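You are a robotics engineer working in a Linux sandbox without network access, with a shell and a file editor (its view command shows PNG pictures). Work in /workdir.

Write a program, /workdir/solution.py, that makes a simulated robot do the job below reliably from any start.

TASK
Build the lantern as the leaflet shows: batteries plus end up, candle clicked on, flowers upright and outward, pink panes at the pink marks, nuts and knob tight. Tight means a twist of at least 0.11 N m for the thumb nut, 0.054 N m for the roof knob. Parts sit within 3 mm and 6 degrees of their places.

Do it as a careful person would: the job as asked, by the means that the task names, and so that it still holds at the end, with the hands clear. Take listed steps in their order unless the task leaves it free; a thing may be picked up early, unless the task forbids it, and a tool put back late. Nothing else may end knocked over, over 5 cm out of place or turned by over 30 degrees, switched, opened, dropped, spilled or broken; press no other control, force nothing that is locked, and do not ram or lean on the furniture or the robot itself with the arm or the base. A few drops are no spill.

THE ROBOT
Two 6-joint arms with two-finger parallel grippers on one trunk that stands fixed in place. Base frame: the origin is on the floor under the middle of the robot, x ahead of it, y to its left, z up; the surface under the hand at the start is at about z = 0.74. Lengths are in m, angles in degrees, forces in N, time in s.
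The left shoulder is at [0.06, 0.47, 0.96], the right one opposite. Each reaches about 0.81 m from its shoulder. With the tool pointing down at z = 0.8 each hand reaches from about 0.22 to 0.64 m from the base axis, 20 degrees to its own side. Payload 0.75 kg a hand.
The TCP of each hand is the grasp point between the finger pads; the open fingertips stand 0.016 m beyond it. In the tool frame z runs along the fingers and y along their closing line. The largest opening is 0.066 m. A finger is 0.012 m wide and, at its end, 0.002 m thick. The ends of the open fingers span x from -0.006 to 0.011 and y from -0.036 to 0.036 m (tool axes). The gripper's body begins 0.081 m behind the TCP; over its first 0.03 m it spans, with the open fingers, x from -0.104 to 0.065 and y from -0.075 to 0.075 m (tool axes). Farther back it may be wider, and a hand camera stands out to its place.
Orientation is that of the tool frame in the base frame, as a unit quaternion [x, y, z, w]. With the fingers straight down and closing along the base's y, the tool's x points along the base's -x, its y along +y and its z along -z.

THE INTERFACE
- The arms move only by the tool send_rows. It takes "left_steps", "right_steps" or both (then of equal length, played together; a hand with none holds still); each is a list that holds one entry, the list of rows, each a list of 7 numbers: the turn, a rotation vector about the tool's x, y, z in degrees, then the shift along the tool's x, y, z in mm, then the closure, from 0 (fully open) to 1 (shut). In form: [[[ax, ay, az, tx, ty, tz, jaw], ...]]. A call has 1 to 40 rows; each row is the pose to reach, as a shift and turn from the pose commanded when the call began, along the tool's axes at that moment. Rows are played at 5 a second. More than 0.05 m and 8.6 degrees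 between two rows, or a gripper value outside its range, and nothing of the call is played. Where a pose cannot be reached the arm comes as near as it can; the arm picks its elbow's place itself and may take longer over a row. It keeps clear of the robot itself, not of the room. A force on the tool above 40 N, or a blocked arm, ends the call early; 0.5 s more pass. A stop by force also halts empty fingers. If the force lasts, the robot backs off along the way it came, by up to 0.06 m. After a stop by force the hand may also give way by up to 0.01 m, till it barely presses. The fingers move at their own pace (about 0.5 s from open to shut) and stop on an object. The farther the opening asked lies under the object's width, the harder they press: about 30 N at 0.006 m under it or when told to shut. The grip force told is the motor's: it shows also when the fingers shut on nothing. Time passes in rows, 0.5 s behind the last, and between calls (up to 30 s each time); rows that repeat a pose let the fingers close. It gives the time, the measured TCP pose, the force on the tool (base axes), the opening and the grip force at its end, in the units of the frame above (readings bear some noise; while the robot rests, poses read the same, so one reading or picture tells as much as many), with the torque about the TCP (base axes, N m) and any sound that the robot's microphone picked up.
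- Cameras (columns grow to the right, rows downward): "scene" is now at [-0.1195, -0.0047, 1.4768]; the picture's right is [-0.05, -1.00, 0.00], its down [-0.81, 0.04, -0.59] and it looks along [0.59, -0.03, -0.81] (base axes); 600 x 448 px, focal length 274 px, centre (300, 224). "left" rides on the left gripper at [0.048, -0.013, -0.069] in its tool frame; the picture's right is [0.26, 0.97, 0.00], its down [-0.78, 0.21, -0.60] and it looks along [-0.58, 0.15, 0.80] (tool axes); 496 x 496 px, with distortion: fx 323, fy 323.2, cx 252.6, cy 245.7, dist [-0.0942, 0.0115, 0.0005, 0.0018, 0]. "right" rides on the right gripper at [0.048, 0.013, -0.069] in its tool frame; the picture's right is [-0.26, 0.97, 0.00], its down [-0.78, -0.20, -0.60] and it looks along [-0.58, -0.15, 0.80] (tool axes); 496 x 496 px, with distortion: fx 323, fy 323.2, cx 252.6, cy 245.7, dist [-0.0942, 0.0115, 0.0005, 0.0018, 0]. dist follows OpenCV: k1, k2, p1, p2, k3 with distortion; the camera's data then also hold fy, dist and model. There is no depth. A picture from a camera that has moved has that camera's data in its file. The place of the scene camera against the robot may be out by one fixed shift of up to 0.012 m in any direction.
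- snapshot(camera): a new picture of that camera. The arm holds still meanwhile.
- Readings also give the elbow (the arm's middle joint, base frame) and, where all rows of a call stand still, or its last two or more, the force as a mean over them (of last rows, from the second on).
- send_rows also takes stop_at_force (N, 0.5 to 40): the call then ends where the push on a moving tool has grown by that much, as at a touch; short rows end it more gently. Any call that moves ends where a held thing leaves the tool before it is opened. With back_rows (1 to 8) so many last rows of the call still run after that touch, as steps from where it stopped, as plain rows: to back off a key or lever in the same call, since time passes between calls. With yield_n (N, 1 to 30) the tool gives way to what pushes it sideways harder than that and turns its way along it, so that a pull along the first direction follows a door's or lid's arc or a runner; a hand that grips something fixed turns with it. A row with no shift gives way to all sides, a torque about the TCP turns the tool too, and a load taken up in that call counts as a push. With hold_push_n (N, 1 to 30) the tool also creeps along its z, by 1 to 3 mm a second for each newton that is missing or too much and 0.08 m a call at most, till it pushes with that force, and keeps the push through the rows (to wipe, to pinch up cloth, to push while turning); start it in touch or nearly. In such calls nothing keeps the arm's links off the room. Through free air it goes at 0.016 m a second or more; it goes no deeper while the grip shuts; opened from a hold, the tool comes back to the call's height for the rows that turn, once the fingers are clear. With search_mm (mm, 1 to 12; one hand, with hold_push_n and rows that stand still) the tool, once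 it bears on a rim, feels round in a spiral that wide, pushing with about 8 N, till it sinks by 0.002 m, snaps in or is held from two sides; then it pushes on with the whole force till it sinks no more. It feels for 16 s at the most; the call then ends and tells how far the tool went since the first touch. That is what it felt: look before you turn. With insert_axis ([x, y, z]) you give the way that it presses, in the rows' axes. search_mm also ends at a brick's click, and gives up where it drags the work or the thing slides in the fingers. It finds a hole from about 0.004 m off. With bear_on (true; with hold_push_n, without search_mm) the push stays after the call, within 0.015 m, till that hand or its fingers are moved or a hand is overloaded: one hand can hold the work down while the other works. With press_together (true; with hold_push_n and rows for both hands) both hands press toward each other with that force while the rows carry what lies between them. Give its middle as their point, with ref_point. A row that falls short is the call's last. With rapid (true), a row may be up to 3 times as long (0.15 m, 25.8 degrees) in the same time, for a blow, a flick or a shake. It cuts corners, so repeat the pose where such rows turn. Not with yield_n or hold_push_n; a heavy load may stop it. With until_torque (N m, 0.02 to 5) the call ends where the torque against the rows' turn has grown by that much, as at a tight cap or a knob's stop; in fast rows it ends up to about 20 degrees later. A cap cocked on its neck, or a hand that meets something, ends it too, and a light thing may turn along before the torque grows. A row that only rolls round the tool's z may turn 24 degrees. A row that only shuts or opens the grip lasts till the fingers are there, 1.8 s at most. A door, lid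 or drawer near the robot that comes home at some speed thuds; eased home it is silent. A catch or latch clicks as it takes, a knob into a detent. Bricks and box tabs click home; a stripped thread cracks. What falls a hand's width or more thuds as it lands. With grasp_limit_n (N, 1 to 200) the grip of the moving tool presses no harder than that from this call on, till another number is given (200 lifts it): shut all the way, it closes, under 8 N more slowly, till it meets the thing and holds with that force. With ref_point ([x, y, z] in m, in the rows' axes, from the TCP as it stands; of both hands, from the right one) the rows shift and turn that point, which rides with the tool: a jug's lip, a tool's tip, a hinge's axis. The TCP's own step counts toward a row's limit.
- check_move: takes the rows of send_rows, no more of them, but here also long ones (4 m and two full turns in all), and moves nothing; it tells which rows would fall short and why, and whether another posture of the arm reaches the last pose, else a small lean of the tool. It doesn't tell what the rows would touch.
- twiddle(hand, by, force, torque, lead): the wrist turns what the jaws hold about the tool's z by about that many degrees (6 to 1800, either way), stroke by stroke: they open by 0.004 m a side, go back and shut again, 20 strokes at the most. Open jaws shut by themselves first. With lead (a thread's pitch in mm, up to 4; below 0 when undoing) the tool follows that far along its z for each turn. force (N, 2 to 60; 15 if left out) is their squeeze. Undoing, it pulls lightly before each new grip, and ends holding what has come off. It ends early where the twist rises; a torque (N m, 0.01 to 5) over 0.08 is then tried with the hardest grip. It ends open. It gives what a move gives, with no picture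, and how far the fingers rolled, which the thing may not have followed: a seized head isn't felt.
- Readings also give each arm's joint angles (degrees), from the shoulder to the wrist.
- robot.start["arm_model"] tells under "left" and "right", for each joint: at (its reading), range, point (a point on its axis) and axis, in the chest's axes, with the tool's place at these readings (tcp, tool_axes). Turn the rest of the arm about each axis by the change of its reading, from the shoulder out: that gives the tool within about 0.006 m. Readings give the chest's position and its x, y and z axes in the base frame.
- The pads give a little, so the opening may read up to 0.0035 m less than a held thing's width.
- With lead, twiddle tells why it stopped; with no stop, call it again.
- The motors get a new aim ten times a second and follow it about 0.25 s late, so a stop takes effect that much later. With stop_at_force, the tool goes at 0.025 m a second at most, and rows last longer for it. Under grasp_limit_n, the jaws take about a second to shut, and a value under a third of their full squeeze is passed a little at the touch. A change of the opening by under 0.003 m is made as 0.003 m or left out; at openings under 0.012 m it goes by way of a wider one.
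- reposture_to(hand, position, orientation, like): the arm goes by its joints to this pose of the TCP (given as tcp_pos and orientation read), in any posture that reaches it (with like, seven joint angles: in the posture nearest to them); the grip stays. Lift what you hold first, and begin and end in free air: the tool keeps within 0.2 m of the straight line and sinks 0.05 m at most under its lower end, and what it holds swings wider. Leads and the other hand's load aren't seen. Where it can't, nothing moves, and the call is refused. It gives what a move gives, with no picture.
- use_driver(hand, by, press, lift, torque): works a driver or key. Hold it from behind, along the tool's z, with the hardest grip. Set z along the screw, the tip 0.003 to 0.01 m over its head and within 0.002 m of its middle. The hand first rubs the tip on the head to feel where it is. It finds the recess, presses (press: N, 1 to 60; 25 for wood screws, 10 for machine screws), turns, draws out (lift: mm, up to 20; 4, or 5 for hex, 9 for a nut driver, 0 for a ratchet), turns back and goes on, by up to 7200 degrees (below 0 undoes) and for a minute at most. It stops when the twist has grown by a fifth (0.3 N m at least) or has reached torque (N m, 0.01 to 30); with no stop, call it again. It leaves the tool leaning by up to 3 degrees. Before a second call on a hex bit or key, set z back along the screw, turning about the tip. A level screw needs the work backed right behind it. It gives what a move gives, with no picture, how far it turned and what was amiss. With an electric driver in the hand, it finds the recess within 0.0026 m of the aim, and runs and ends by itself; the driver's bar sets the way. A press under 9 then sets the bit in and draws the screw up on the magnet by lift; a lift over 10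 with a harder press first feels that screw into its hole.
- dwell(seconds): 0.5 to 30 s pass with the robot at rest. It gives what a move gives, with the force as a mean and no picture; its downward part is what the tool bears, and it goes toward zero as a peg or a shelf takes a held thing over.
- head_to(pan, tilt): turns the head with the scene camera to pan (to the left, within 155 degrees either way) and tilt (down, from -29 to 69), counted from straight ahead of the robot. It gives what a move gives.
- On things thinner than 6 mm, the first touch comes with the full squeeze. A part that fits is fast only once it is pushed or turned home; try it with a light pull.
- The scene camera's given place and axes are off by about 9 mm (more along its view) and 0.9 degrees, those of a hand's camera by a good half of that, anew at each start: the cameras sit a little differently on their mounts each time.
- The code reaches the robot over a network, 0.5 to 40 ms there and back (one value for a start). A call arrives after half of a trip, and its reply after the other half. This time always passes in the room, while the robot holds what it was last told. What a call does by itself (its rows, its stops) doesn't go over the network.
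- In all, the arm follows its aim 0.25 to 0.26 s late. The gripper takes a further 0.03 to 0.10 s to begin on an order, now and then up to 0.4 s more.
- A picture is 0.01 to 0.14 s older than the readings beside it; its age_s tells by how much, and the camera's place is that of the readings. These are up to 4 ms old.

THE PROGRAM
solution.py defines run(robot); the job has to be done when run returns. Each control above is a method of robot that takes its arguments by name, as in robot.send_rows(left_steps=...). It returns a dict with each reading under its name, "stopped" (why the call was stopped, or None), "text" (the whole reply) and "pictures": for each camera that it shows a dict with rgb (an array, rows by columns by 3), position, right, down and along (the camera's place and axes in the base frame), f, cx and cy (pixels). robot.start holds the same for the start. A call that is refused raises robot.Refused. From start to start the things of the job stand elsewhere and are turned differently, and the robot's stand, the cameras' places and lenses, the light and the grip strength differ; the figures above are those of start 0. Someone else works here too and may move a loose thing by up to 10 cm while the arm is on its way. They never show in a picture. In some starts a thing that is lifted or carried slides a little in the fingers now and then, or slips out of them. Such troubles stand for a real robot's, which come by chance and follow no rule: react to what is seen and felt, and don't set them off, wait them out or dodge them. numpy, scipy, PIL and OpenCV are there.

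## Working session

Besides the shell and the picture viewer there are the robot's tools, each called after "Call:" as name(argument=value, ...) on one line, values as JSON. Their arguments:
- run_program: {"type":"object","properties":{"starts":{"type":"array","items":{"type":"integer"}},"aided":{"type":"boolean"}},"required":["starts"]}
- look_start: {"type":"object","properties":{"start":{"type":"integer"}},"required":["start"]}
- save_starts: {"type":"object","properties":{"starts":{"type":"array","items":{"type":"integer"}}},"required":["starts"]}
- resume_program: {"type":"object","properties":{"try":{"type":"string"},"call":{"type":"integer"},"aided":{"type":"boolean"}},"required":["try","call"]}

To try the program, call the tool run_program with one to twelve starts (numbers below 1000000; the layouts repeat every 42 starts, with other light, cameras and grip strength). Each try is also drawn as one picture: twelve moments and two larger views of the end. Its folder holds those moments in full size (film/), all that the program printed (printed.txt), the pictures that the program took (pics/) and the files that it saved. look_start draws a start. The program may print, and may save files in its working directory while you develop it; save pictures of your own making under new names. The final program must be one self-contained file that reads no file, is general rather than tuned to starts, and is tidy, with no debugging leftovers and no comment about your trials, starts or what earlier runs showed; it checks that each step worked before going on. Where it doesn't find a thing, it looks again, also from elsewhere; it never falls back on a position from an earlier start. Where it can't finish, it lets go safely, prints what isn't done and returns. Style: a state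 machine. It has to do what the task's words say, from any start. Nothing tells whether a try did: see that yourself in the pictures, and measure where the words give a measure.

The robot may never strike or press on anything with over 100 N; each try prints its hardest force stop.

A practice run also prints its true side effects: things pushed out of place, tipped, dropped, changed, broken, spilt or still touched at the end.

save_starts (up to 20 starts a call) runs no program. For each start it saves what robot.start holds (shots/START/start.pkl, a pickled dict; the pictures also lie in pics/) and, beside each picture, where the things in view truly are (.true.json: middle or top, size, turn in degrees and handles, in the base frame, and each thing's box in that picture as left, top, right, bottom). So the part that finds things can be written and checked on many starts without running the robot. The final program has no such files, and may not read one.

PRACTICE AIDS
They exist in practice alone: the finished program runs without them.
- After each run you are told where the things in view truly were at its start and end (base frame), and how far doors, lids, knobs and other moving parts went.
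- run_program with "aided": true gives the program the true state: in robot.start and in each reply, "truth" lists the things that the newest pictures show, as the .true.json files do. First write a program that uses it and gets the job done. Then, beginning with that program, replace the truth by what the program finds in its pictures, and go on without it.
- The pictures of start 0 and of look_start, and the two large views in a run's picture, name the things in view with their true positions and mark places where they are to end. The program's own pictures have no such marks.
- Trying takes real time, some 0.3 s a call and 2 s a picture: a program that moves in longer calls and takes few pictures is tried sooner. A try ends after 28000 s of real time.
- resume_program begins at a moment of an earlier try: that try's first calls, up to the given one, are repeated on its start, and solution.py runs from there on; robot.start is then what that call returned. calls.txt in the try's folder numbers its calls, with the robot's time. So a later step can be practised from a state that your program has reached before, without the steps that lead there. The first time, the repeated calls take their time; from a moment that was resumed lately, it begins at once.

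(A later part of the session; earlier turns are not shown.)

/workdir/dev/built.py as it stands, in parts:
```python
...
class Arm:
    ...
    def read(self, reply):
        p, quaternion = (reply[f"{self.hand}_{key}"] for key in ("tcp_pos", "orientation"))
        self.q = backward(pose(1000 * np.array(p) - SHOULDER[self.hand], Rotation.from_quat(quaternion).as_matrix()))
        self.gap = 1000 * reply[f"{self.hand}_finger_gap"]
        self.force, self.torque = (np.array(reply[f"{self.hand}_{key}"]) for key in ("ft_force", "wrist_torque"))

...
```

```bash
cd /workdir; python - <<'E'
import glob,re,collections
k=0
for f in sorted(glob.glob('/workdir/runs/04[4-6]*/printed.txt')):
    blocks=re.split(r'\n(?=\[\d+\] )',open(f).read())
    for b in blocks:
        if re.match(r'\[\d+\] place candle',b):
            n=b.count('hover miss')
            if n>1 or k<3:
                k+=n==1
                print(f.split('/')[3]); print('\n'.join(re.sub(r'\[\{.*','',l)[:95] for l in b.split('\n') if 'press' not in l and 'hover' not in l))
E
sed -n 108,139p src/s25_parts.py
```

```text
044_start101
[349] place candle
  in hand [0.77 0.61] [ 0.03 -0.2   0.9  -0.07  0.1   0.21] wide 
  entered [2.26 1.72 0.52]
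  entered [1.51 0.82 0.46]
  entered [-0.1  -1.04  0.67]
  entered [-2.93 -1.16 -7.4 ]
  down 13.25 [0.99 0.86 6.52]
  in hand [0.78 0.59] [ 0.    0.06 -0.66 -0.    0.7  -0.  ] wide 
  entered [ 1.94 -1.01 -5.08]
  down 13.25 [-0.08 -1.57  1.22]
  down -4.0 [ 0.84 -0.21  1.32]
   !! call 375 heard: snap
044_start107
[185] place candle
  in hand [0.74 0.64] [-0.09 -0.12  0.94 -0.06  0.06  0.07] wide 
  entered [ 1.19 -0.09 -5.  ]
  down 13.25 [-0.24  1.03  0.04]
  down -4.0 [1.09 2.1  0.63]
   !! call 201 heard: snap
044_start110
[177] place candle
  in hand [0.69 0.63] [-0.02  0.02 -0.01 -0.06 -0.25  0.14] wide 
  entered [-1.21  0.67 -4.07]
  down 13.25 [-0.81  2.   -0.27]
  down -4.0 [-0.55  2.04  1.14]
   !! call 194 heard: snap
044_start114
[345] place candle
  in hand [0.77 0.64] [-0.05 -0.04  0.91 -0.02 -0.06  0.05] wide 
  entered [-0.49  2.56 -5.94]
  down 13.25 [ 1.27  5.97 19.23]
  in hand [0.74 0.64] [-0.   -0.05 -0.24  0.   -0.06 -0.  ] wide 
  entered [ 0.38  1.14 -6.81]
  down 13.25 [ 3.23  5.9  19.57]
  in hand [0.73 0.65] [-0.26  0.18 -0.28 -0.03 -0.03  0.08] wide 
  entered [ 1.09  0.05 -7.34]
  down 13.25 [-1.12 -0.79  0.06]
  down -4.0 [0.64 1.37 1.66]
   !! call 379 heard: snap
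044_start119
[176] place candle
  in hand [0.75 0.59] [-0.1  -0.06  0.34  0.01  0.03 -0.01] wide 
  entered [ 1.24 -1.95 -7.16]
  down 13.25 [-1.05 -1.41 -4.13]
  down -4.0 [-0.01 -0.22  0.7 ]
   !! call 195 heard: snap
044_start122
[209] place candle
  in hand [0.77 0.64] [-0.03  0.12  0.86  0.02 -0.05 -0.1 ] wide 
  entered [ 1.22  2.34 -3.76]
  down 13.25 [ 6.02  5.03 21.09]
  in hand [0.74 0.66] [ 0.09 -0.18 -0.61  0.04  0.08  0.06] wide 
  entered [ 1.66  0.93 -3.24]
  down 13.25 [ 6.68  3.73 21.75]
  in hand [0.75 0.66] [ 0.07  0.21 -0.39 -0.03  1.37 -0.01] wide 
  entered [1.8  2.52 0.19]
  entered [-0.15 -0.07  0.16]
  entered [ 0.05 -0.12  0.03]
  entered [0.1  0.6  0.18]
  in hand [0.73 0.66] [-0.04  0.09  0.48  0.03  0.99 -0.08] wide 
  entered [-0.25 -2.22 -7.78]
  down 13.25 [ 0.22 -0.26 -1.27]
  down -4.0 [1.2  1.11 0.7 ]
   !! call 248 heard: snap
044_start123
[216] place candle
  in hand [0.68 0.66] [-0.23 -0.02  0.84 -0.01 -0.15 -0.14] wide 
  entered [ 2.19  0.25 -4.64]
  down 13.25 [ 7.09  2.04 21.23]
  in hand [0.67 0.64] [-0.15 -0.07 -0.49 -0.    0.5  -0.04] wide 
  entered [ 3.66  2.37 -0.02]
  entered [ 0.33 -1.68 -0.09]
  entered [-1.44 -0.68 -4.54]
  down 13.25 [-0.96 -1.03  0.42]
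  down -4.0 [2.   0.47 0.74]
   !! call 244 heard: snap
044_start89
[213] place candle
  in hand [0.78 0.52] [ 0.16  0.21  0.73  0.04  0.09 -0.12] wide 
  entered [ 0.41 -1.77 -4.63]
  down 13.25 [ 5.15 -4.6  20.42]
  in hand [0.77 0.61] [ 0.04  0.   -0.58 -0.    0.36 -0.01] wide 
  entered [ 2.19 -0.48 -3.18]
  down 13.25 [ 6.79 -3.58 21.53]
  in hand [0.8 0.5] [-0.01 -0.07 -0.13 -0.01  0.33  0.02] wide 
  entered [-0.15 -0.26 -6.83]
  down 13.25 [-0.55  0.69 -0.4 ]
  down -4.0 [ 1.48 -0.77  1.03]
   !! call 246 heard: snap
044_start96
[343] place candle
  in hand [0.63 0.72] [-0.09 -0.05  0.6   0.07 -0.23 -0.22] wide 
  entered [-1.26 -1.73 -9.04]
  down 13.25 [2.01 3.36 7.69]
  in hand [0.61 0.6 ] [ 0.2   0.04 -0.86 -0.06  0.26  0.13] wide 
  entered [ -2.    -2.34 -10.71]
  down 13.25 [1.14 1.76 2.89]
  down -4.0 [1.4  1.54 0.85]
   !! call 370 heard: snap
045_start137
[177] place candle
  in hand [0.76 0.65] [-0.05 -0.14  0.6  -0.   -0.01  0.01] wide 
  entered [ 1.35 -1.   -6.24]
  down 13.25 [ 4.54  2.07 17.02]
  in hand [0.76 0.66] [-0.11  0.07 -0.67 -0.01  0.38 -0.03] wide 
  entered [3.74 0.56 0.03]
  entered [ 2.   -0.61  0.1 ]
  entered [-3.28 -0.51 -1.67]
  entered [-1.62  0.31 -8.6 ]
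  down 13.25 [-0.48  1.99  3.98]
  down -4.0 [0.76 0.78 0.83]
   !! call 207 heard: snap
045_start145
[214] place candle
  in hand [0.66 0.6 ] [-0.26 -0.09  0.78  0.15 -0.24 -0.38] wide 
  entered [ 0.97  0.04 -7.16]
  down 13.25 [ 3.5   4.05 18.29]
  in hand [0.64 0.62] [-0.04 -0.02 -0.05  0.01  0.08  0.04] wide 
  entered [ 1.32  0.98 -5.54]
  down 13.25 [ 4.35  5.58 19.21]
  in hand [0.6 0.6] [ 0.22  0.24 -0.19 -0.    1.05 -0.1 ] wide 
  entered [ 0.18 -0.18 -6.46]
  down 13.25 [-0.73 -0.62 -1.13]
  down -4.0 [1.61 0.78 0.47]
   !! call 247 heard: snap
045_start164
[224] place candle
  in hand [0.75 0.69] [-0.33  0.09  1.27  0.    0.01 -0.1 ] wide 
  entered [ 1.36  2.19 -3.7 ]
  down 13.25 [ 5.26  3.39 21.57]
  in hand [0.74 0.67] [ 0.19 -0.27 -0.64  0.05  0.06  0.04] wide 
  entered [ 0.69  1.06 -5.71]
  down 13.25 [-0.76  0.18 -1.93]
  down -4.0 [0.54 1.31 0.82]
   !! call 253 heard: snap
046_start187
[252] place candle
  in hand [0.72 0.63] [ 0.13 -0.05 -0.01  0.13 -0.79 -0.35]  [-0.24 -0.84 -0.28]
  entered [ 0.55  0.78 -5.87]
  down 13.25 [ 4.37  5.41 19.26]
  in hand [0.72 0.62] [ 0.14  0.1  -0.68 -0.11  0.26  0.21]  [ 1.38  0.94 -0.34]
  entered [ 4.41  0.4  -2.09]
  entered [-3.22 -0.74 -6.15]
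  down 13.25 [-0.33 -1.21 -1.16]
  down -4.0 [ 1.64 -0.25  0.84]
   !! call 279 heard: snap
046_start197
[245] place candle
  in hand [0.65 0.68] [ 0.05 -0.08  0.56  0.03 -0.1  -0.08]  [-0.69 -0.41  0.24]
  entered [ 0.2   0.74 -5.63]
  down 13.25 [ 3.92  2.52 19.72]
  in hand [0.67 0.69] [ 0.1   0.06 -0.   -0.02  0.28  0.04]  [-0.01  0.36  0.17]
  entered [ 2.09  2.91 -0.38]
  entered [-2.26 -0.63 -3.33]
  down 13.25 [-2.02  0.43 -2.02]
  down -4.0 [0.38 0.77 0.51]
   !! call 274 heard: snap
046_start204
[195] place candle
  in hand [0.71 0.61] [ 0.01 -0.02 -0.03 -0.   -0.31 -0.01]  [-0.1   0.15 -0.02]
  entered [ 1.99  1.2  -6.44]
  down 13.25 [ 3.11  4.51 18.06]
  in hand [0.71 0.61] [ 0.11 -0.05  0.11 -0.06  0.28  0.18]  [0.21 0.36 0.05]
  entered [ 2.43  4.12 -0.38]
  entered [-2.25 -1.94 -4.88]
  down 13.25 [-2.05 -1.21 -2.84]
  down -4.0 [1.04 0.84 0.73]
   !! call 220 heard: snap
    shape = Shape(8.0)
    face = [(0, -212, TABLE), (0, 212, TABLE), (145, 212, 255), (145, -212, 255)]
    shape.solid(face + [(200, y, TABLE) for y in (-212, 212)], 20)
    shape.loop(np.array(face, float))
    return shape


def holder_shape():
    shape = Shape(1.5, "dark")
    shape.box(0, 0, 0, 6, 21.5, 40.5)
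    shape.barrel(0, 0, 6, 9, 27, outline=False)
    shape.box(0, 0, 9, 45.8, 21.8, 40.8)
    for y in (-BORE, BORE):
        shape.circle(0, y, 45.8, 7.8)
    return shape


def battery_shape():
    shape = Shape(1.2, "navy")
    shape.barrel(0, 0, 0, 35, 7)
    shape.colour = "silver"
    shape.barrel(0, 0, 35, 49, 7, rims=(False, True))
    return shape


def candle_shape():
    shape = Shape(2.0, "cream")
    shape.barrel(0, 0, 0, 63.3, 27)
    shape.barrel(0, 0, 63.3, 66, 27, 23.7, rims=(False, True), outline=False)
    shape.colour = "amber"
    shape.barrel(0, 0, 71, 85, 4.4, 0.8, rims=(False, False))
    return shape
```

```bash
cd /workdir; ls; wc -l src/*; diff -r src dev/src_bak7 && echo same
```

```text
dev
old
pics
runs
shots
solution.py
src
start0
v
      0 src/__pycache__
    154 src/s00_head.py
     98 src/s10_kinematics.py
    146 src/s20_shape.py
    293 src/s25_parts.py
    281 src/s30_vision.py
    215 src/s50_arm.py
    174 src/s55_cell.py
    190 src/s57_eyes.py
    282 src/s58_find.py
    371 src/s60_plan.py
    437 src/s70_skills.py
    274 src/s80_job.py
   2915 total
samewc: src/__pycache__: Is a directory
```

```bash
cd /workdir; cat src/s70*
```

```text
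from s60_plan import *


# ---------------------------------------------------------------- handling parts

def swept(arm, opening, tools):
    """The room that an arm needs along some poses of its tool, as things."""
    forearms = arm.cal.forearm(arm.cal.joints(np.array(tools)[::2]))
    return [(gripper_shape(arm.hand, opening), T) for T in tools] + [(FOREARM_SHAPE, T) for T in forearms]


class Skills:
    """Picking, passing on and putting down parts, each checked by the readings and the cameras."""

    def __init__(self, cell, eyes, planner):
        self.cell, self.eyes, self.planner = cell, eyes, planner

    def reach_for(self, stance):
        """Brings the open hand to where it waits in front of a part."""
        self.cell.open_hand(stance.arm, stance.opening)
        self.cell.go(stance.arm, stance.arm.cal.joints(shifted(stance.tool, 45 * stance.way)))

    def approach(self, stance, tool):
        """Brings the open hand from where it waits round the part."""
        arm, near = stance.arm, shifted(tool, 14 * stance.way)
        arm.way_out = stance.opening, 45 * stance.way
        if arm.glide(near, 6.0, free=True):
            raise Trouble("the hand was stopped on its way to a part")
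        aim = shifted(tool, arm.settle(near, PAD, 1.5, 3.0, 2) * 0.5)
        for _ in range(4):
            stopped, miss = arm.glide(aim, 3.0), arm.miss(tool, PAD)
            if stopped or length(miss) < 2:
                break
            aim = shifted(aim, -0.7 * np.clip(miss, -4, 4))
        note("  approach miss", miss)
        if stopped and length(miss) > 4:
            raise Trouble("the hand does not get round the part")

    def grasp(self, part, stance, T):
        """Shuts the hand on a part that is at T."""
        arm = stance.arm
        arm.shut()
        note("  gap", arm.gap, "of", stance.width)
        if not -5 < arm.gap - stance.width < 2 or arm.gap < 0.3:
            raise Trouble(f"missed the {part.kind.name}")
        grip, nominal = inverse(arm.tool) @ T, inverse(stance.tool) @ stance.part_pose
        pinch = apply(inverse(nominal), PAD)
        R = turn_onto(grip[:3, :3] @ nominal[1, :3], np.array([0, 1.0, 0])) @ grip[:3, :3]
        arm.held, arm.width, arm.grip = part, stance.width, pose(apply(grip, pinch) * (1, 0, 1) - R @ pinch, R)
        arm.way_out = stance.opening, 32 * UP

    def withdraw(self, arm):
        """Takes a hand out of a tight place, opened first unless it holds a part."""
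        if arm.way_out:
            (opening, shift), arm.way_out = arm.way_out, None
            if not arm.held:
                arm.open_to(opening)
            arm.glide(shifted(arm.cal.tool(arm.aim), shift), 5.5, free=True, partly=True)

    def feel(self, arm, pictures=()):
        """Finds how the held part sits in the fingers, by the hand's own camera and any other pictures; returns all these."""
        pictures = [self.eyes.look(arm), *[p for p in pictures if p]]
        prior = arm.tool @ arm.grip
        J = lever(prior[:3, 3] - apply(arm.tool, PAD)) @ turned(arm.tool[:3, :3])
        near, far = (self.eyes.measure(arm.held, pictures, prior, J @ spread((slide, 0.6, slide), (1.5, swing, 1.5)) @ J.T, keep)
                     for slide, swing, keep in ((2, 4, 3), (6, 12, 8)))
        best = far if far.share > near.share + (0.04 if len(far.shares) > 1 or near.share < 0.48 else 0.11) else near
        note("  in hand", best.shares, show(np.linalg.solve(J, offset(best.pose, prior))), "wide" * (best is far), show(offset(self.cell.base.pose, np.eye(4)))[[0, 1, 5]])
        if best.share > 0.35:
            arm.grip = inverse(arm.tool) @ best.pose
        return pictures

    def examine(self, arm):
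        """Finds how the held part sits in the fingers, and which way round."""
        views = [(p, p.camera, p.hands) for p in self.feel(arm)]
        match = turned_round(arm.held.kind, arm.tool @ arm.grip, views)
        if match:
            arm.grip = inverse(arm.tool) @ match.pose

    def draw_out(self, stance, tool, rises):
        """Lifts the held part by stages over a pose of the tool; where it jams, the hand gives way before it goes on."""
        arm = stance.arm
        for rise in (*rises, rises[-1], rises[-1]):
            arm.glide(shifted(tool, rise * UP), 5.5 if rise == rises[-1] else 3.0, partly=True)
            risen = arm.miss(tool, PAD)[2]
            if rise - risen > (14 if rise == rises[-1] else 8):
                note("  jammed", rise, arm.miss(tool, PAD), arm.force)
                arm.relax()
            elif rise == rises[-1]:
                break
        if risen < 10:
            arm.held, arm.way_out = None, (stance.opening, 45 * stance.way)
            raise Trouble("a part does not come up")
        arm.way_out = None

    def pick(self, part, stance, lift, trusted):
        """Takes a part and lifts it; unless its place is trusted, the hand's camera must see it there first.

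        A pane leans in its slot, where it jams unless it is stood upright as it rises.
        """
        arm = stance.arm
        self.reach_for(stance)
        match = self.eyes.measure(part, [self.eyes.look(arm)], part.pose, spread((1.5, 1.5, 0.5), (1, 1, 1.5)))
        note("  before grasp", match.share, match.count, show(offset(match.pose, part.pose)))
        if match.share < 0.35 and not trusted:
            return False
        moved = match.pose @ inverse(part.pose) if match.share > 0.45 else np.eye(4)
        part.pose = moved @ part.pose
        self.approach(stance, moved @ stance.tool)
        self.grasp(part, stance, moved @ stance.part_pose)
        if part.kind in PANES and part.pose[2, 2] > np.cos(6 * DEG):
            righting = about(part.pose[:3, 3], turn_onto(part.pose[:3, 2], UP))
            self.draw_out(stance, righting @ moved @ stance.tool, (6, 12, 18, lift))
        else:
            self.draw_out(stance, arm.cal.tool(arm.aim), (lift,))
        self.examine(arm)
        return True

    def hand_over(self, part, q, stance):
        cell, taker = self.cell, stance.arm
        giver = taker.partner
        cell.park(taker)
        cell.go(giver, q)
        grip = inverse(stance.part_pose) @ stance.tool
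        taker.open_to(stance.opening)
        cell.go(taker, taker.cal.joints(giver.tool @ giver.grip @ grip @ pose((0, 0, -50))))
        self.feel(giver, [self.eyes.look(taker)])
        self.approach(stance, giver.tool @ giver.grip @ grip)
        self.grasp(part, stance, giver.tool @ giver.grip)
        giver.held, giver.way_out, taker.way_out = None, (giver.width + 12, -50 * giver.tool[:3, 2]), None
        self.withdraw(giver)
        self.feel(taker, [self.eyes.look(giver)])

    def set_down(self, stance):
        """Stands the held part on a free place."""
        arm, T = stance.arm, stance.part_pose
        self.cell.go(arm, arm.cal.joints(shifted(stance.tool, 30 * UP)))
        self.feel(arm)
        arm.way_out = stance.opening, 32 * UP
        self.align(arm, T, np.zeros(3), [6])
        arm.glide(shifted(T, -4 * UP) @ inverse(arm.grip), 2.0)
        self.release(stance).pose = T

    def present(self, goal, stance, above):
        """Brings the held part over its seat and the other camera beside it; returns that camera's picture, or None."""
        cell, arm = self.cell, stance.arm
        top = goal.drop + goal.rise
        cell.go(arm, arm.cal.joints(above(top)))
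        mouth = goal.pose[:3, 3] + goal.depth * UP
        marks = apply(shifted(goal.pose, goal.depth * UP), np.vstack([goal.kind.foot, goal.kind.foot + 14 * UP]))
        if goal.builds:
            marks = np.vstack([marks, self.eyes.base_marks()])
        way = [above(h) for h in np.linspace(top, goal.drop - 4, 4)]
        way.append(shifted(way[-1], 45 * stance.way))
        postures, reserved = arm.cal.joints(np.array(way)), swept(arm, stance.opening, way)
        side = self.eyes.watch(arm.partner, mouth - 0.2 * (mouth[2] - 60) * UP, marks, 30,
                               [(mouth - arm.cal.camera(arm.q)[:3, 3]) * (1, 1, 0)], [arm.held], reserved=reserved)
        if side and arm.reaches(postures):
            return side
        cell.park(arm.partner)
        return None

    def seek(self, arm, target, point, aside, sunk=3.0, weights=np.diag([1, 1, 0])):
        """Lowers a point of the held part into the mouth that it has reached at target(0), dragging it over the rim if need be."""
        for drag in range(4):
            arm.glide(shifted(target(aside), -(sunk + 3) * UP) @ inverse(arm.grip), 1.0 if drag else 2.0)
            miss = apply(arm.tool @ arm.grip, point) - apply(target(0 * aside), point)
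            note("  entered", miss)
            if miss[2] < -sunk:
                return aside
            miss = weights @ miss
            aside = aside - unit(miss) * (length(miss) + 1.0 + 0.4 * drag)
        return None

    def align(self, arm, T, point, heights):
        """Comes down over the pose T by stages, centring a point of the held part; returns the correction needed."""
        aside = np.zeros(3)
        for h in heights:
            tool = shifted(T, h * UP) @ inverse(arm.grip)
            arm.glide(shifted(tool, 0.5 * aside), 3.0, free=not aside.any())
            aside = arm.settle(tool, apply(arm.grip, point), 0.8 if h == heights[-1] else 1.3, 3.0, correction=0.5 * aside) * (1, 1, 0)
            note("  hover miss", arm.miss(tool, apply(arm.grip, point)), aside)
        return aside

    def enter(self, arm, goal, mouth):
        aside = self.align(arm, mouth, np.zeros(3), [4])
        return self.seek(arm, lambda d: shifted(mouth, d), np.zeros(3), aside, min(3.0, goal.depth / 2, goal.depth - goal.drop)) is not None

    def enter_grooves(self, arm, mouth, side, span):
        """A pane goes in with one corner first, is pushed to the bottom of that groove, and then gets the other corner in."""
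        first, second = np.array([0, -side * span / 2, 0]), np.array([0, side * span / 2, 0])
        normal, along = mouth[:3, 0], side * mouth[:3, 1]
        weights = np.outer(normal, normal) + 0.3 * np.outer(along, along)
        leaning = shifted(mouth @ about(first, rot_x(side * 6 * DEG)), 1.5 * along)
        aside = self.align(arm, leaning, first, [16, 4])
        aside = self.seek(arm, lambda d: shifted(leaning, d), first, aside, 3.0, weights)
        if aside is None:
            return False
        arm.glide(shifted(leaning, aside - 4 * along - 6 * UP) @ inverse(arm.grip), 1.5)
        level = shifted(mouth @ about(second, rot_x(side * 2 * DEG)), aside - 2 * along)

        def swung(d):
            return shifted(level @ about(first, rot_z(-side * (d @ normal) / span)), (d @ along) * along)

        return self.seek(arm, swung, second, np.zeros(3), 3.0, weights) is not None

    def enter_thread(self, arm, goal, mouth, cameras):
        """The knob hardly sinks as it catches its thread, but from then on the roof comes along when it is lifted a little."""
        self.enter(arm, goal, mouth)
        arm.relax()
        roof, down, start = goal.parent, arm.cal.tool(arm.aim), arm.tool[2, 3]

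        def height():
            return self.eyes.measure(roof, [self.eyes.look(a) for a in cameras], roof.pose, spread((1, 1, 2.5), 1.5)).pose[2, 3]

        before = height()
        for rise in np.arange(2, 12, 1.5):
            if arm.tool[2, 3] - start < 2.2:
                arm.glide(shifted(down, rise * UP), 1.5)
        note("  lift test", arm.tool[2, 3] - start, height() - before)
        caught = height() - before > 1.0
        arm.glide(shifted(down, -3 * UP), 1.5)
        return caught

    def jiggle(self, arm, seat):
        """Works a part that has stopped just short into its seat: a post by turning it, anything else by shifting it."""
        point = apply(seat, arm.grip[:3, 3])
        turns = [about(point, rot_z(angle * DEG)) for angle in (-4, 4, -8, 8)]
        for move in turns if arm.held.kind is POST else pose(ring(0, 0, 0, 4, 4)[[0, 2, 1, 3]]):
            arm.glide(move @ shifted(seat, -2 * UP), 2.0, partly=True)
            note("  jiggle", arm.miss(seat, arm.grip[:3, 3]))
            if arm.miss(seat, arm.grip[:3, 3])[2] < 3.2:
                arm.glide(move @ shifted(seat, -4 * UP), 2.0, partly=True)
                return True
        return False

    def lower(self, arm, above, start, end):
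        """Takes the held part down its seat by stages; returns whether it came to the end without sticking."""
        for h in np.linspace(start, end - 4, int((start - end + 4) / 18) + 2)[1:] if start > end - 4 else ():
            arm.glide(above(h), 5.0)
            miss = arm.miss(above(max(h, end)), arm.grip[:3, 3])
            note("  down", h, miss)
            last = h < 0 and arm.held.kind is not CANDLE
            if miss[2] > (3.2 if last else 6):
                return last and miss[2] < 10 and self.jiggle(arm, above(end))
        return True

    def place(self, part, goal, stance):
        """Brings the held part into its seat, as deep as the fingers may go."""
        eyes, arm = self.eyes, stance.arm
        variant = inverse(shifted(goal.pose, goal.drop * UP)) @ stance.part_pose

        def above(h):
            return shifted(goal.pose @ variant, h * UP) @ inverse(arm.grip)

        side = self.present(goal, stance, above)
        for attempt in range(4):
            pictures = self.feel(arm, [side])
            if eyes.base_lost:
                raise Trouble("the base is not where it was")
            if not goal.builds:
                goal.parent.pose = eyes.measure(goal.parent, pictures, goal.parent.pose, spread((1.2, 1.2, 0.5), 0.3)).pose
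                note("  stand", show(offset(goal.parent.pose, np.eye(4))))
            arm.way_out = stance.opening, (goal.rise + 6) * UP
            mouth = above(goal.depth) @ arm.grip
            if goal.kind is KNOB:
                entered = self.enter_thread(arm, goal, mouth, [arm.partner, arm] if side else [arm])
            elif goal.kind in PANES:
                entered = self.enter_grooves(arm, mouth, (-1) ** attempt, 87 if goal.builds else 70)
            else:
                entered = self.enter(arm, goal, mouth)
            eyes.disturb(1.0)
            if entered and goal.kind in PANES:
                arm.glide(above(goal.depth - 14), 2.0)
                self.feel(arm, [side and eyes.look(arm.partner)])
                entered = apply(arm.tool @ arm.grip, goal.kind.foot)[:, 2].max() < mouth[2, 3] - 4
            if entered and self.lower(arm, above, goal.depth - 6, goal.drop):
                break
            arm.glide(above(goal.drop + goal.rise - 2), 4.0)
            arm.way_out = None
            side = side and eyes.look(arm.partner)
        else:
            raise Trouble(f"the {part.kind.name} does not go in")
        eyes.disturb()

    def click(self, arm):
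        """Presses the held part straight down, harder and harder, until it is heard to snap home."""
        arm.heard = ""
        point, q = (arm.tool @ arm.grip)[:3, 3], arm.q.copy()
        arm.aim = q
        for force in (8, 14, 20, 25, 30, 35, 40):
            arm.play([q] * 2, strain=arm.strain(point, force))
            note("  press", force, (arm.tool @ arm.grip)[:3, 3] - point, arm.force)
            if "snap" in arm.heard:
                break
        self.eyes.disturb(3.0)
        return "snap" in arm.heard

    def release(self, stance):
        """Lets go of the held part where it is, and returns it."""
        arm, part = stance.arm, stance.arm.held
        arm.relax()
        part.pose, arm.held, arm.way_out = arm.tool @ arm.grip, None, (stance.opening, 45 * stance.way)
        self.withdraw(arm)
        return part

    def slide(self, stance, home):
        """Draws the lantern over the mat to a place, by a grip on its frame; the soft arm has to aim beyond that place."""
        arm, eyes, before = stance.arm, self.eyes, self.cell.base.pose
        self.reach_for(stance)
        eyes.look(arm)
        self.approach(stance, self.cell.base.pose @ inverse(before) @ stance.tool)
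        arm.shut()
        held, beyond = inverse(arm.tool) @ self.cell.base.pose, np.zeros(6)
        for _ in range(4):
            stopped = arm.glide(nudged(pose(home), beyond) @ inverse(held), 3.0, partly=True)
            miss = offset(arm.tool @ held, pose(home))
            note("  drawn", show(miss), show(beyond), arm.force)
            if stopped or (length(miss[:2]) < 6 and abs(miss[5]) < 4 * DEG) or abs(miss[2]) > 5 or length(miss[3:5]) > 4 * DEG:
                break
            beyond -= 0.7 * miss * (1, 1, 0, 0, 0, 1)
            beyond = np.r_[at_most(beyond[:3], 28), at_most(beyond[3:], 8 * DEG)]
        arm.relax()
        eyes.move_base(offset(arm.tool @ held, self.cell.base.pose)[[0, 1, 5]])
        eyes.disturb(4.0)
        self.withdraw(arm)
        eyes.look(arm)
        note("  slid", home, show(offset(self.cell.base.pose, np.eye(4)))[[0, 1, 5]])

    def gauge(self, part, goal, arms):
        """Finds a nut or knob on its thread; returns how high it stands over its seat."""
        self.eyes.disturb(1.5)
        pictures = [self.eyes.look(arm) for arm in arms]
        prior = pose(np.r_[goal.pose[:2, 3], part.pose[2, 3]])
        match = self.eyes.measure(part, pictures, prior, spread((1.0, 1.0, 1.5), 1))
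        if match.share < 0.3:
            raise Trouble(f"the {part.kind.name} is not to be seen on its thread")
        part.pose = pose(match.pose[:3, 3])
        return part.pose[2, 3] - goal.pose[2, 3]

    def swing(self, arm, postures, press=0.0):
        """Turns the hand through postures, pressing down with a force."""
        if arm.play(postures, strain=arm.strain(apply(arm.tool, PAD), press)):
            raise Trouble("the turning hand was stopped")

    def regrip(self, stroke, centre, start, end, force):
        """Swings the open hand back from one share of the stroke to another and grips with the force.

        Returns how far the open hand came to rest beside its aim.
        """
        arm = stroke.arm
        arm.open_to(stroke.width + 11)
        self.swing(arm, stroke.postures(centre + 0.5 * UP, start, end))
        miss = arm.miss(stroke.tools(centre, start, end)[-1], PAD) * (1, 1, 0)
        if force:
            arm.shut(force)
            if abs(arm.gap - stroke.width) > 4:
                raise Trouble("the turning hand missed its grip")
        return miss

    def run_down(self, part, goal, stroke, cameras):
        """Turns a nut or knob with a light grip until it is just over its seat; long strokes on a seated one would drag the lantern.

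        The swinging hand also makes the lantern creep, so it pulls a nut against the creep that has been seen, and toward home.
        """
        arm, heights = stroke.arm, [self.gauge(part, goal, cameras)]
        aside, pull, turn = np.zeros(3), np.zeros(3), 150 * DEG
        while heights[-1] > 0.6 and (len(heights) < 4 or heights[-4] - heights[-1] > 0.25):
            strokes = min(turn, (heights[-1] - 0.3) / THREAD_PITCH * 2 * np.pi) / stroke.angle
            count, centre = int(strokes + 0.8) or 1, part.pose[:3, 3]
            start = max(0.0, 1 - strokes / count)
            for _ in range(count):
                aside = at_most(aside - 0.5 * (self.regrip(stroke, centre + aside, 1, start, 12) + aside), 4)
                self.swing(arm, stroke.postures(centre + pull + 0.5 * UP, start, 1, 1.5))
            arm.open_to(stroke.width + 11)
            heights.append(self.gauge(part, goal, cameras))
            creep, homeward = ((v * (1, 1, 0)) for v in (part.pose[:3, 3] - centre, self.cell.home - self.cell.base.pose[:3, 3]))
            pull = at_most(0.9 * pull - 0.7 * creep + at_most(0.2 * (homeward - at_most(homeward, 5)), 1.5), 8) * (part.kind is NUT)
            turn = (300 if length(creep) < 3 else 150) * DEG
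            note("  height", heights[-1], "creep", creep[:2], "pull", pull[:2], "aside", aside[:2], show(offset(self.cell.base.pose, np.eye(4)))[[0, 1, 5]])
        if heights[-1] > 1.5:
            raise Trouble(f"the {part.kind.name} does not run down its thread")

    def twists(self, stroke, centre, shares, press=0.0):
        """Turns on step by step; returns the twist after each, as the mean of what the last joint and the whole arm feel."""
        arm, found = stroke.arm, []
        for start, end in zip(shares, shares[1:]):
            if not found or (found[-1] < 0.4 and min(([0] + found)[-3:]) < 0.23):
                self.swing(arm, stroke.postures(centre, start, end)[1:], press)
                about_axis = arm.torque + np.cross(arm.tool[:3, 3] - centre, arm.force) / 1000
                found.append((arm.torque @ arm.tool[:3, 2] / arm.tool[2, 2] + about_axis[2]) / 2)
        if press:
            self.swing(arm, [arm.aim])
        return np.array(found), shares[len(found)]

    def tighten(self, part, goal, stroke, cameras):
        """Turns with the hardest grip, in small steps, until the twist has been well over what is needed.

        The roof lies loose in the frame, so the knob is pressed down to keep the roof from turning along.
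        """
        needed, press = (0.054, 13.0) if part.kind is KNOB else (0.11, 0.0)
        arm, peaks = stroke.arm, []
        shares = 0.5 + np.arange(-5, 6) * min(0.1, 4.4 * DEG / stroke.angle)
        self.regrip(stroke, part.pose[:3, 3], 1, shares[0], 0)
        idle, share = self.twists(stroke, part.pose[:3, 3], shares[::2])
        while len(peaks) < 12 and not (len(peaks) > 1 and min(peaks[-2:]) > needed + 0.03):
            self.regrip(stroke, part.pose[:3, 3], share, shares[0], 200)
            twists, share = self.twists(stroke, part.pose[:3, 3], shares, press)
            twists = np.r_[0, twists - np.median(idle)]
            peaks.append(np.minimum(twists[1:], twists[:-1]).max())
            arm.open_to(stroke.width + 11)
            height = self.gauge(part, goal, cameras)
            note("  twist", twists, "idle", idle, "height", height, show(offset(self.cell.base.pose, np.eye(4)))[[0, 1, 5]])
        if max(peaks) < needed or height > 1.5:
            raise Trouble(f"the {part.kind.name} does not get tight")
        print(f"The {part.kind.name} has borne a twist of {max(peaks):.2f} N m.")

    def screw(self, part, goal, stroke):
        """Runs a nut or knob down its thread and tightens it, while the other hand's camera watches."""
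        cell, arm, centre = self.cell, stroke.arm, part.pose[:3, 3]
        note("  stroke", arm.hand, stroke.first / DEG, stroke.angle / DEG, angle_between(stroke.grip[:3, 2], -UP) / DEG)
        tool = stroke.tools(centre)[-1]
        cell.open_hand(arm, stroke.width + 11)
        cell.go(arm, arm.cal.joints(shifted(tool, 14 * UP - 12 * tool[:3, 2])))
        marks = np.vstack([apply(part.pose, ring(0, 0, 6, 11, 8)), self.eyes.base_marks()])
        reserved = swept(arm, 40, stroke.tools(centre)[::2])
        side = self.eyes.watch(arm.partner, centre - 30 * UP, marks, 15, seen_through=[part], reserved=reserved)
        if not side or not arm.reaches(stroke.postures(centre, 1, 0)):
            cell.park(arm.partner)
            side = None
        cameras = [arm.partner, arm] if side else [arm]
        self.gauge(part, goal, cameras)
        arm.way_out = stroke.width + 11, 26 * UP
        arm.glide(stroke.tools(part.pose[:3, 3])[-1], 3.0, free=True)
        self.run_down(part, goal, stroke, cameras)
        self.tighten(part, goal, stroke, cameras)
        self.withdraw(arm)
```

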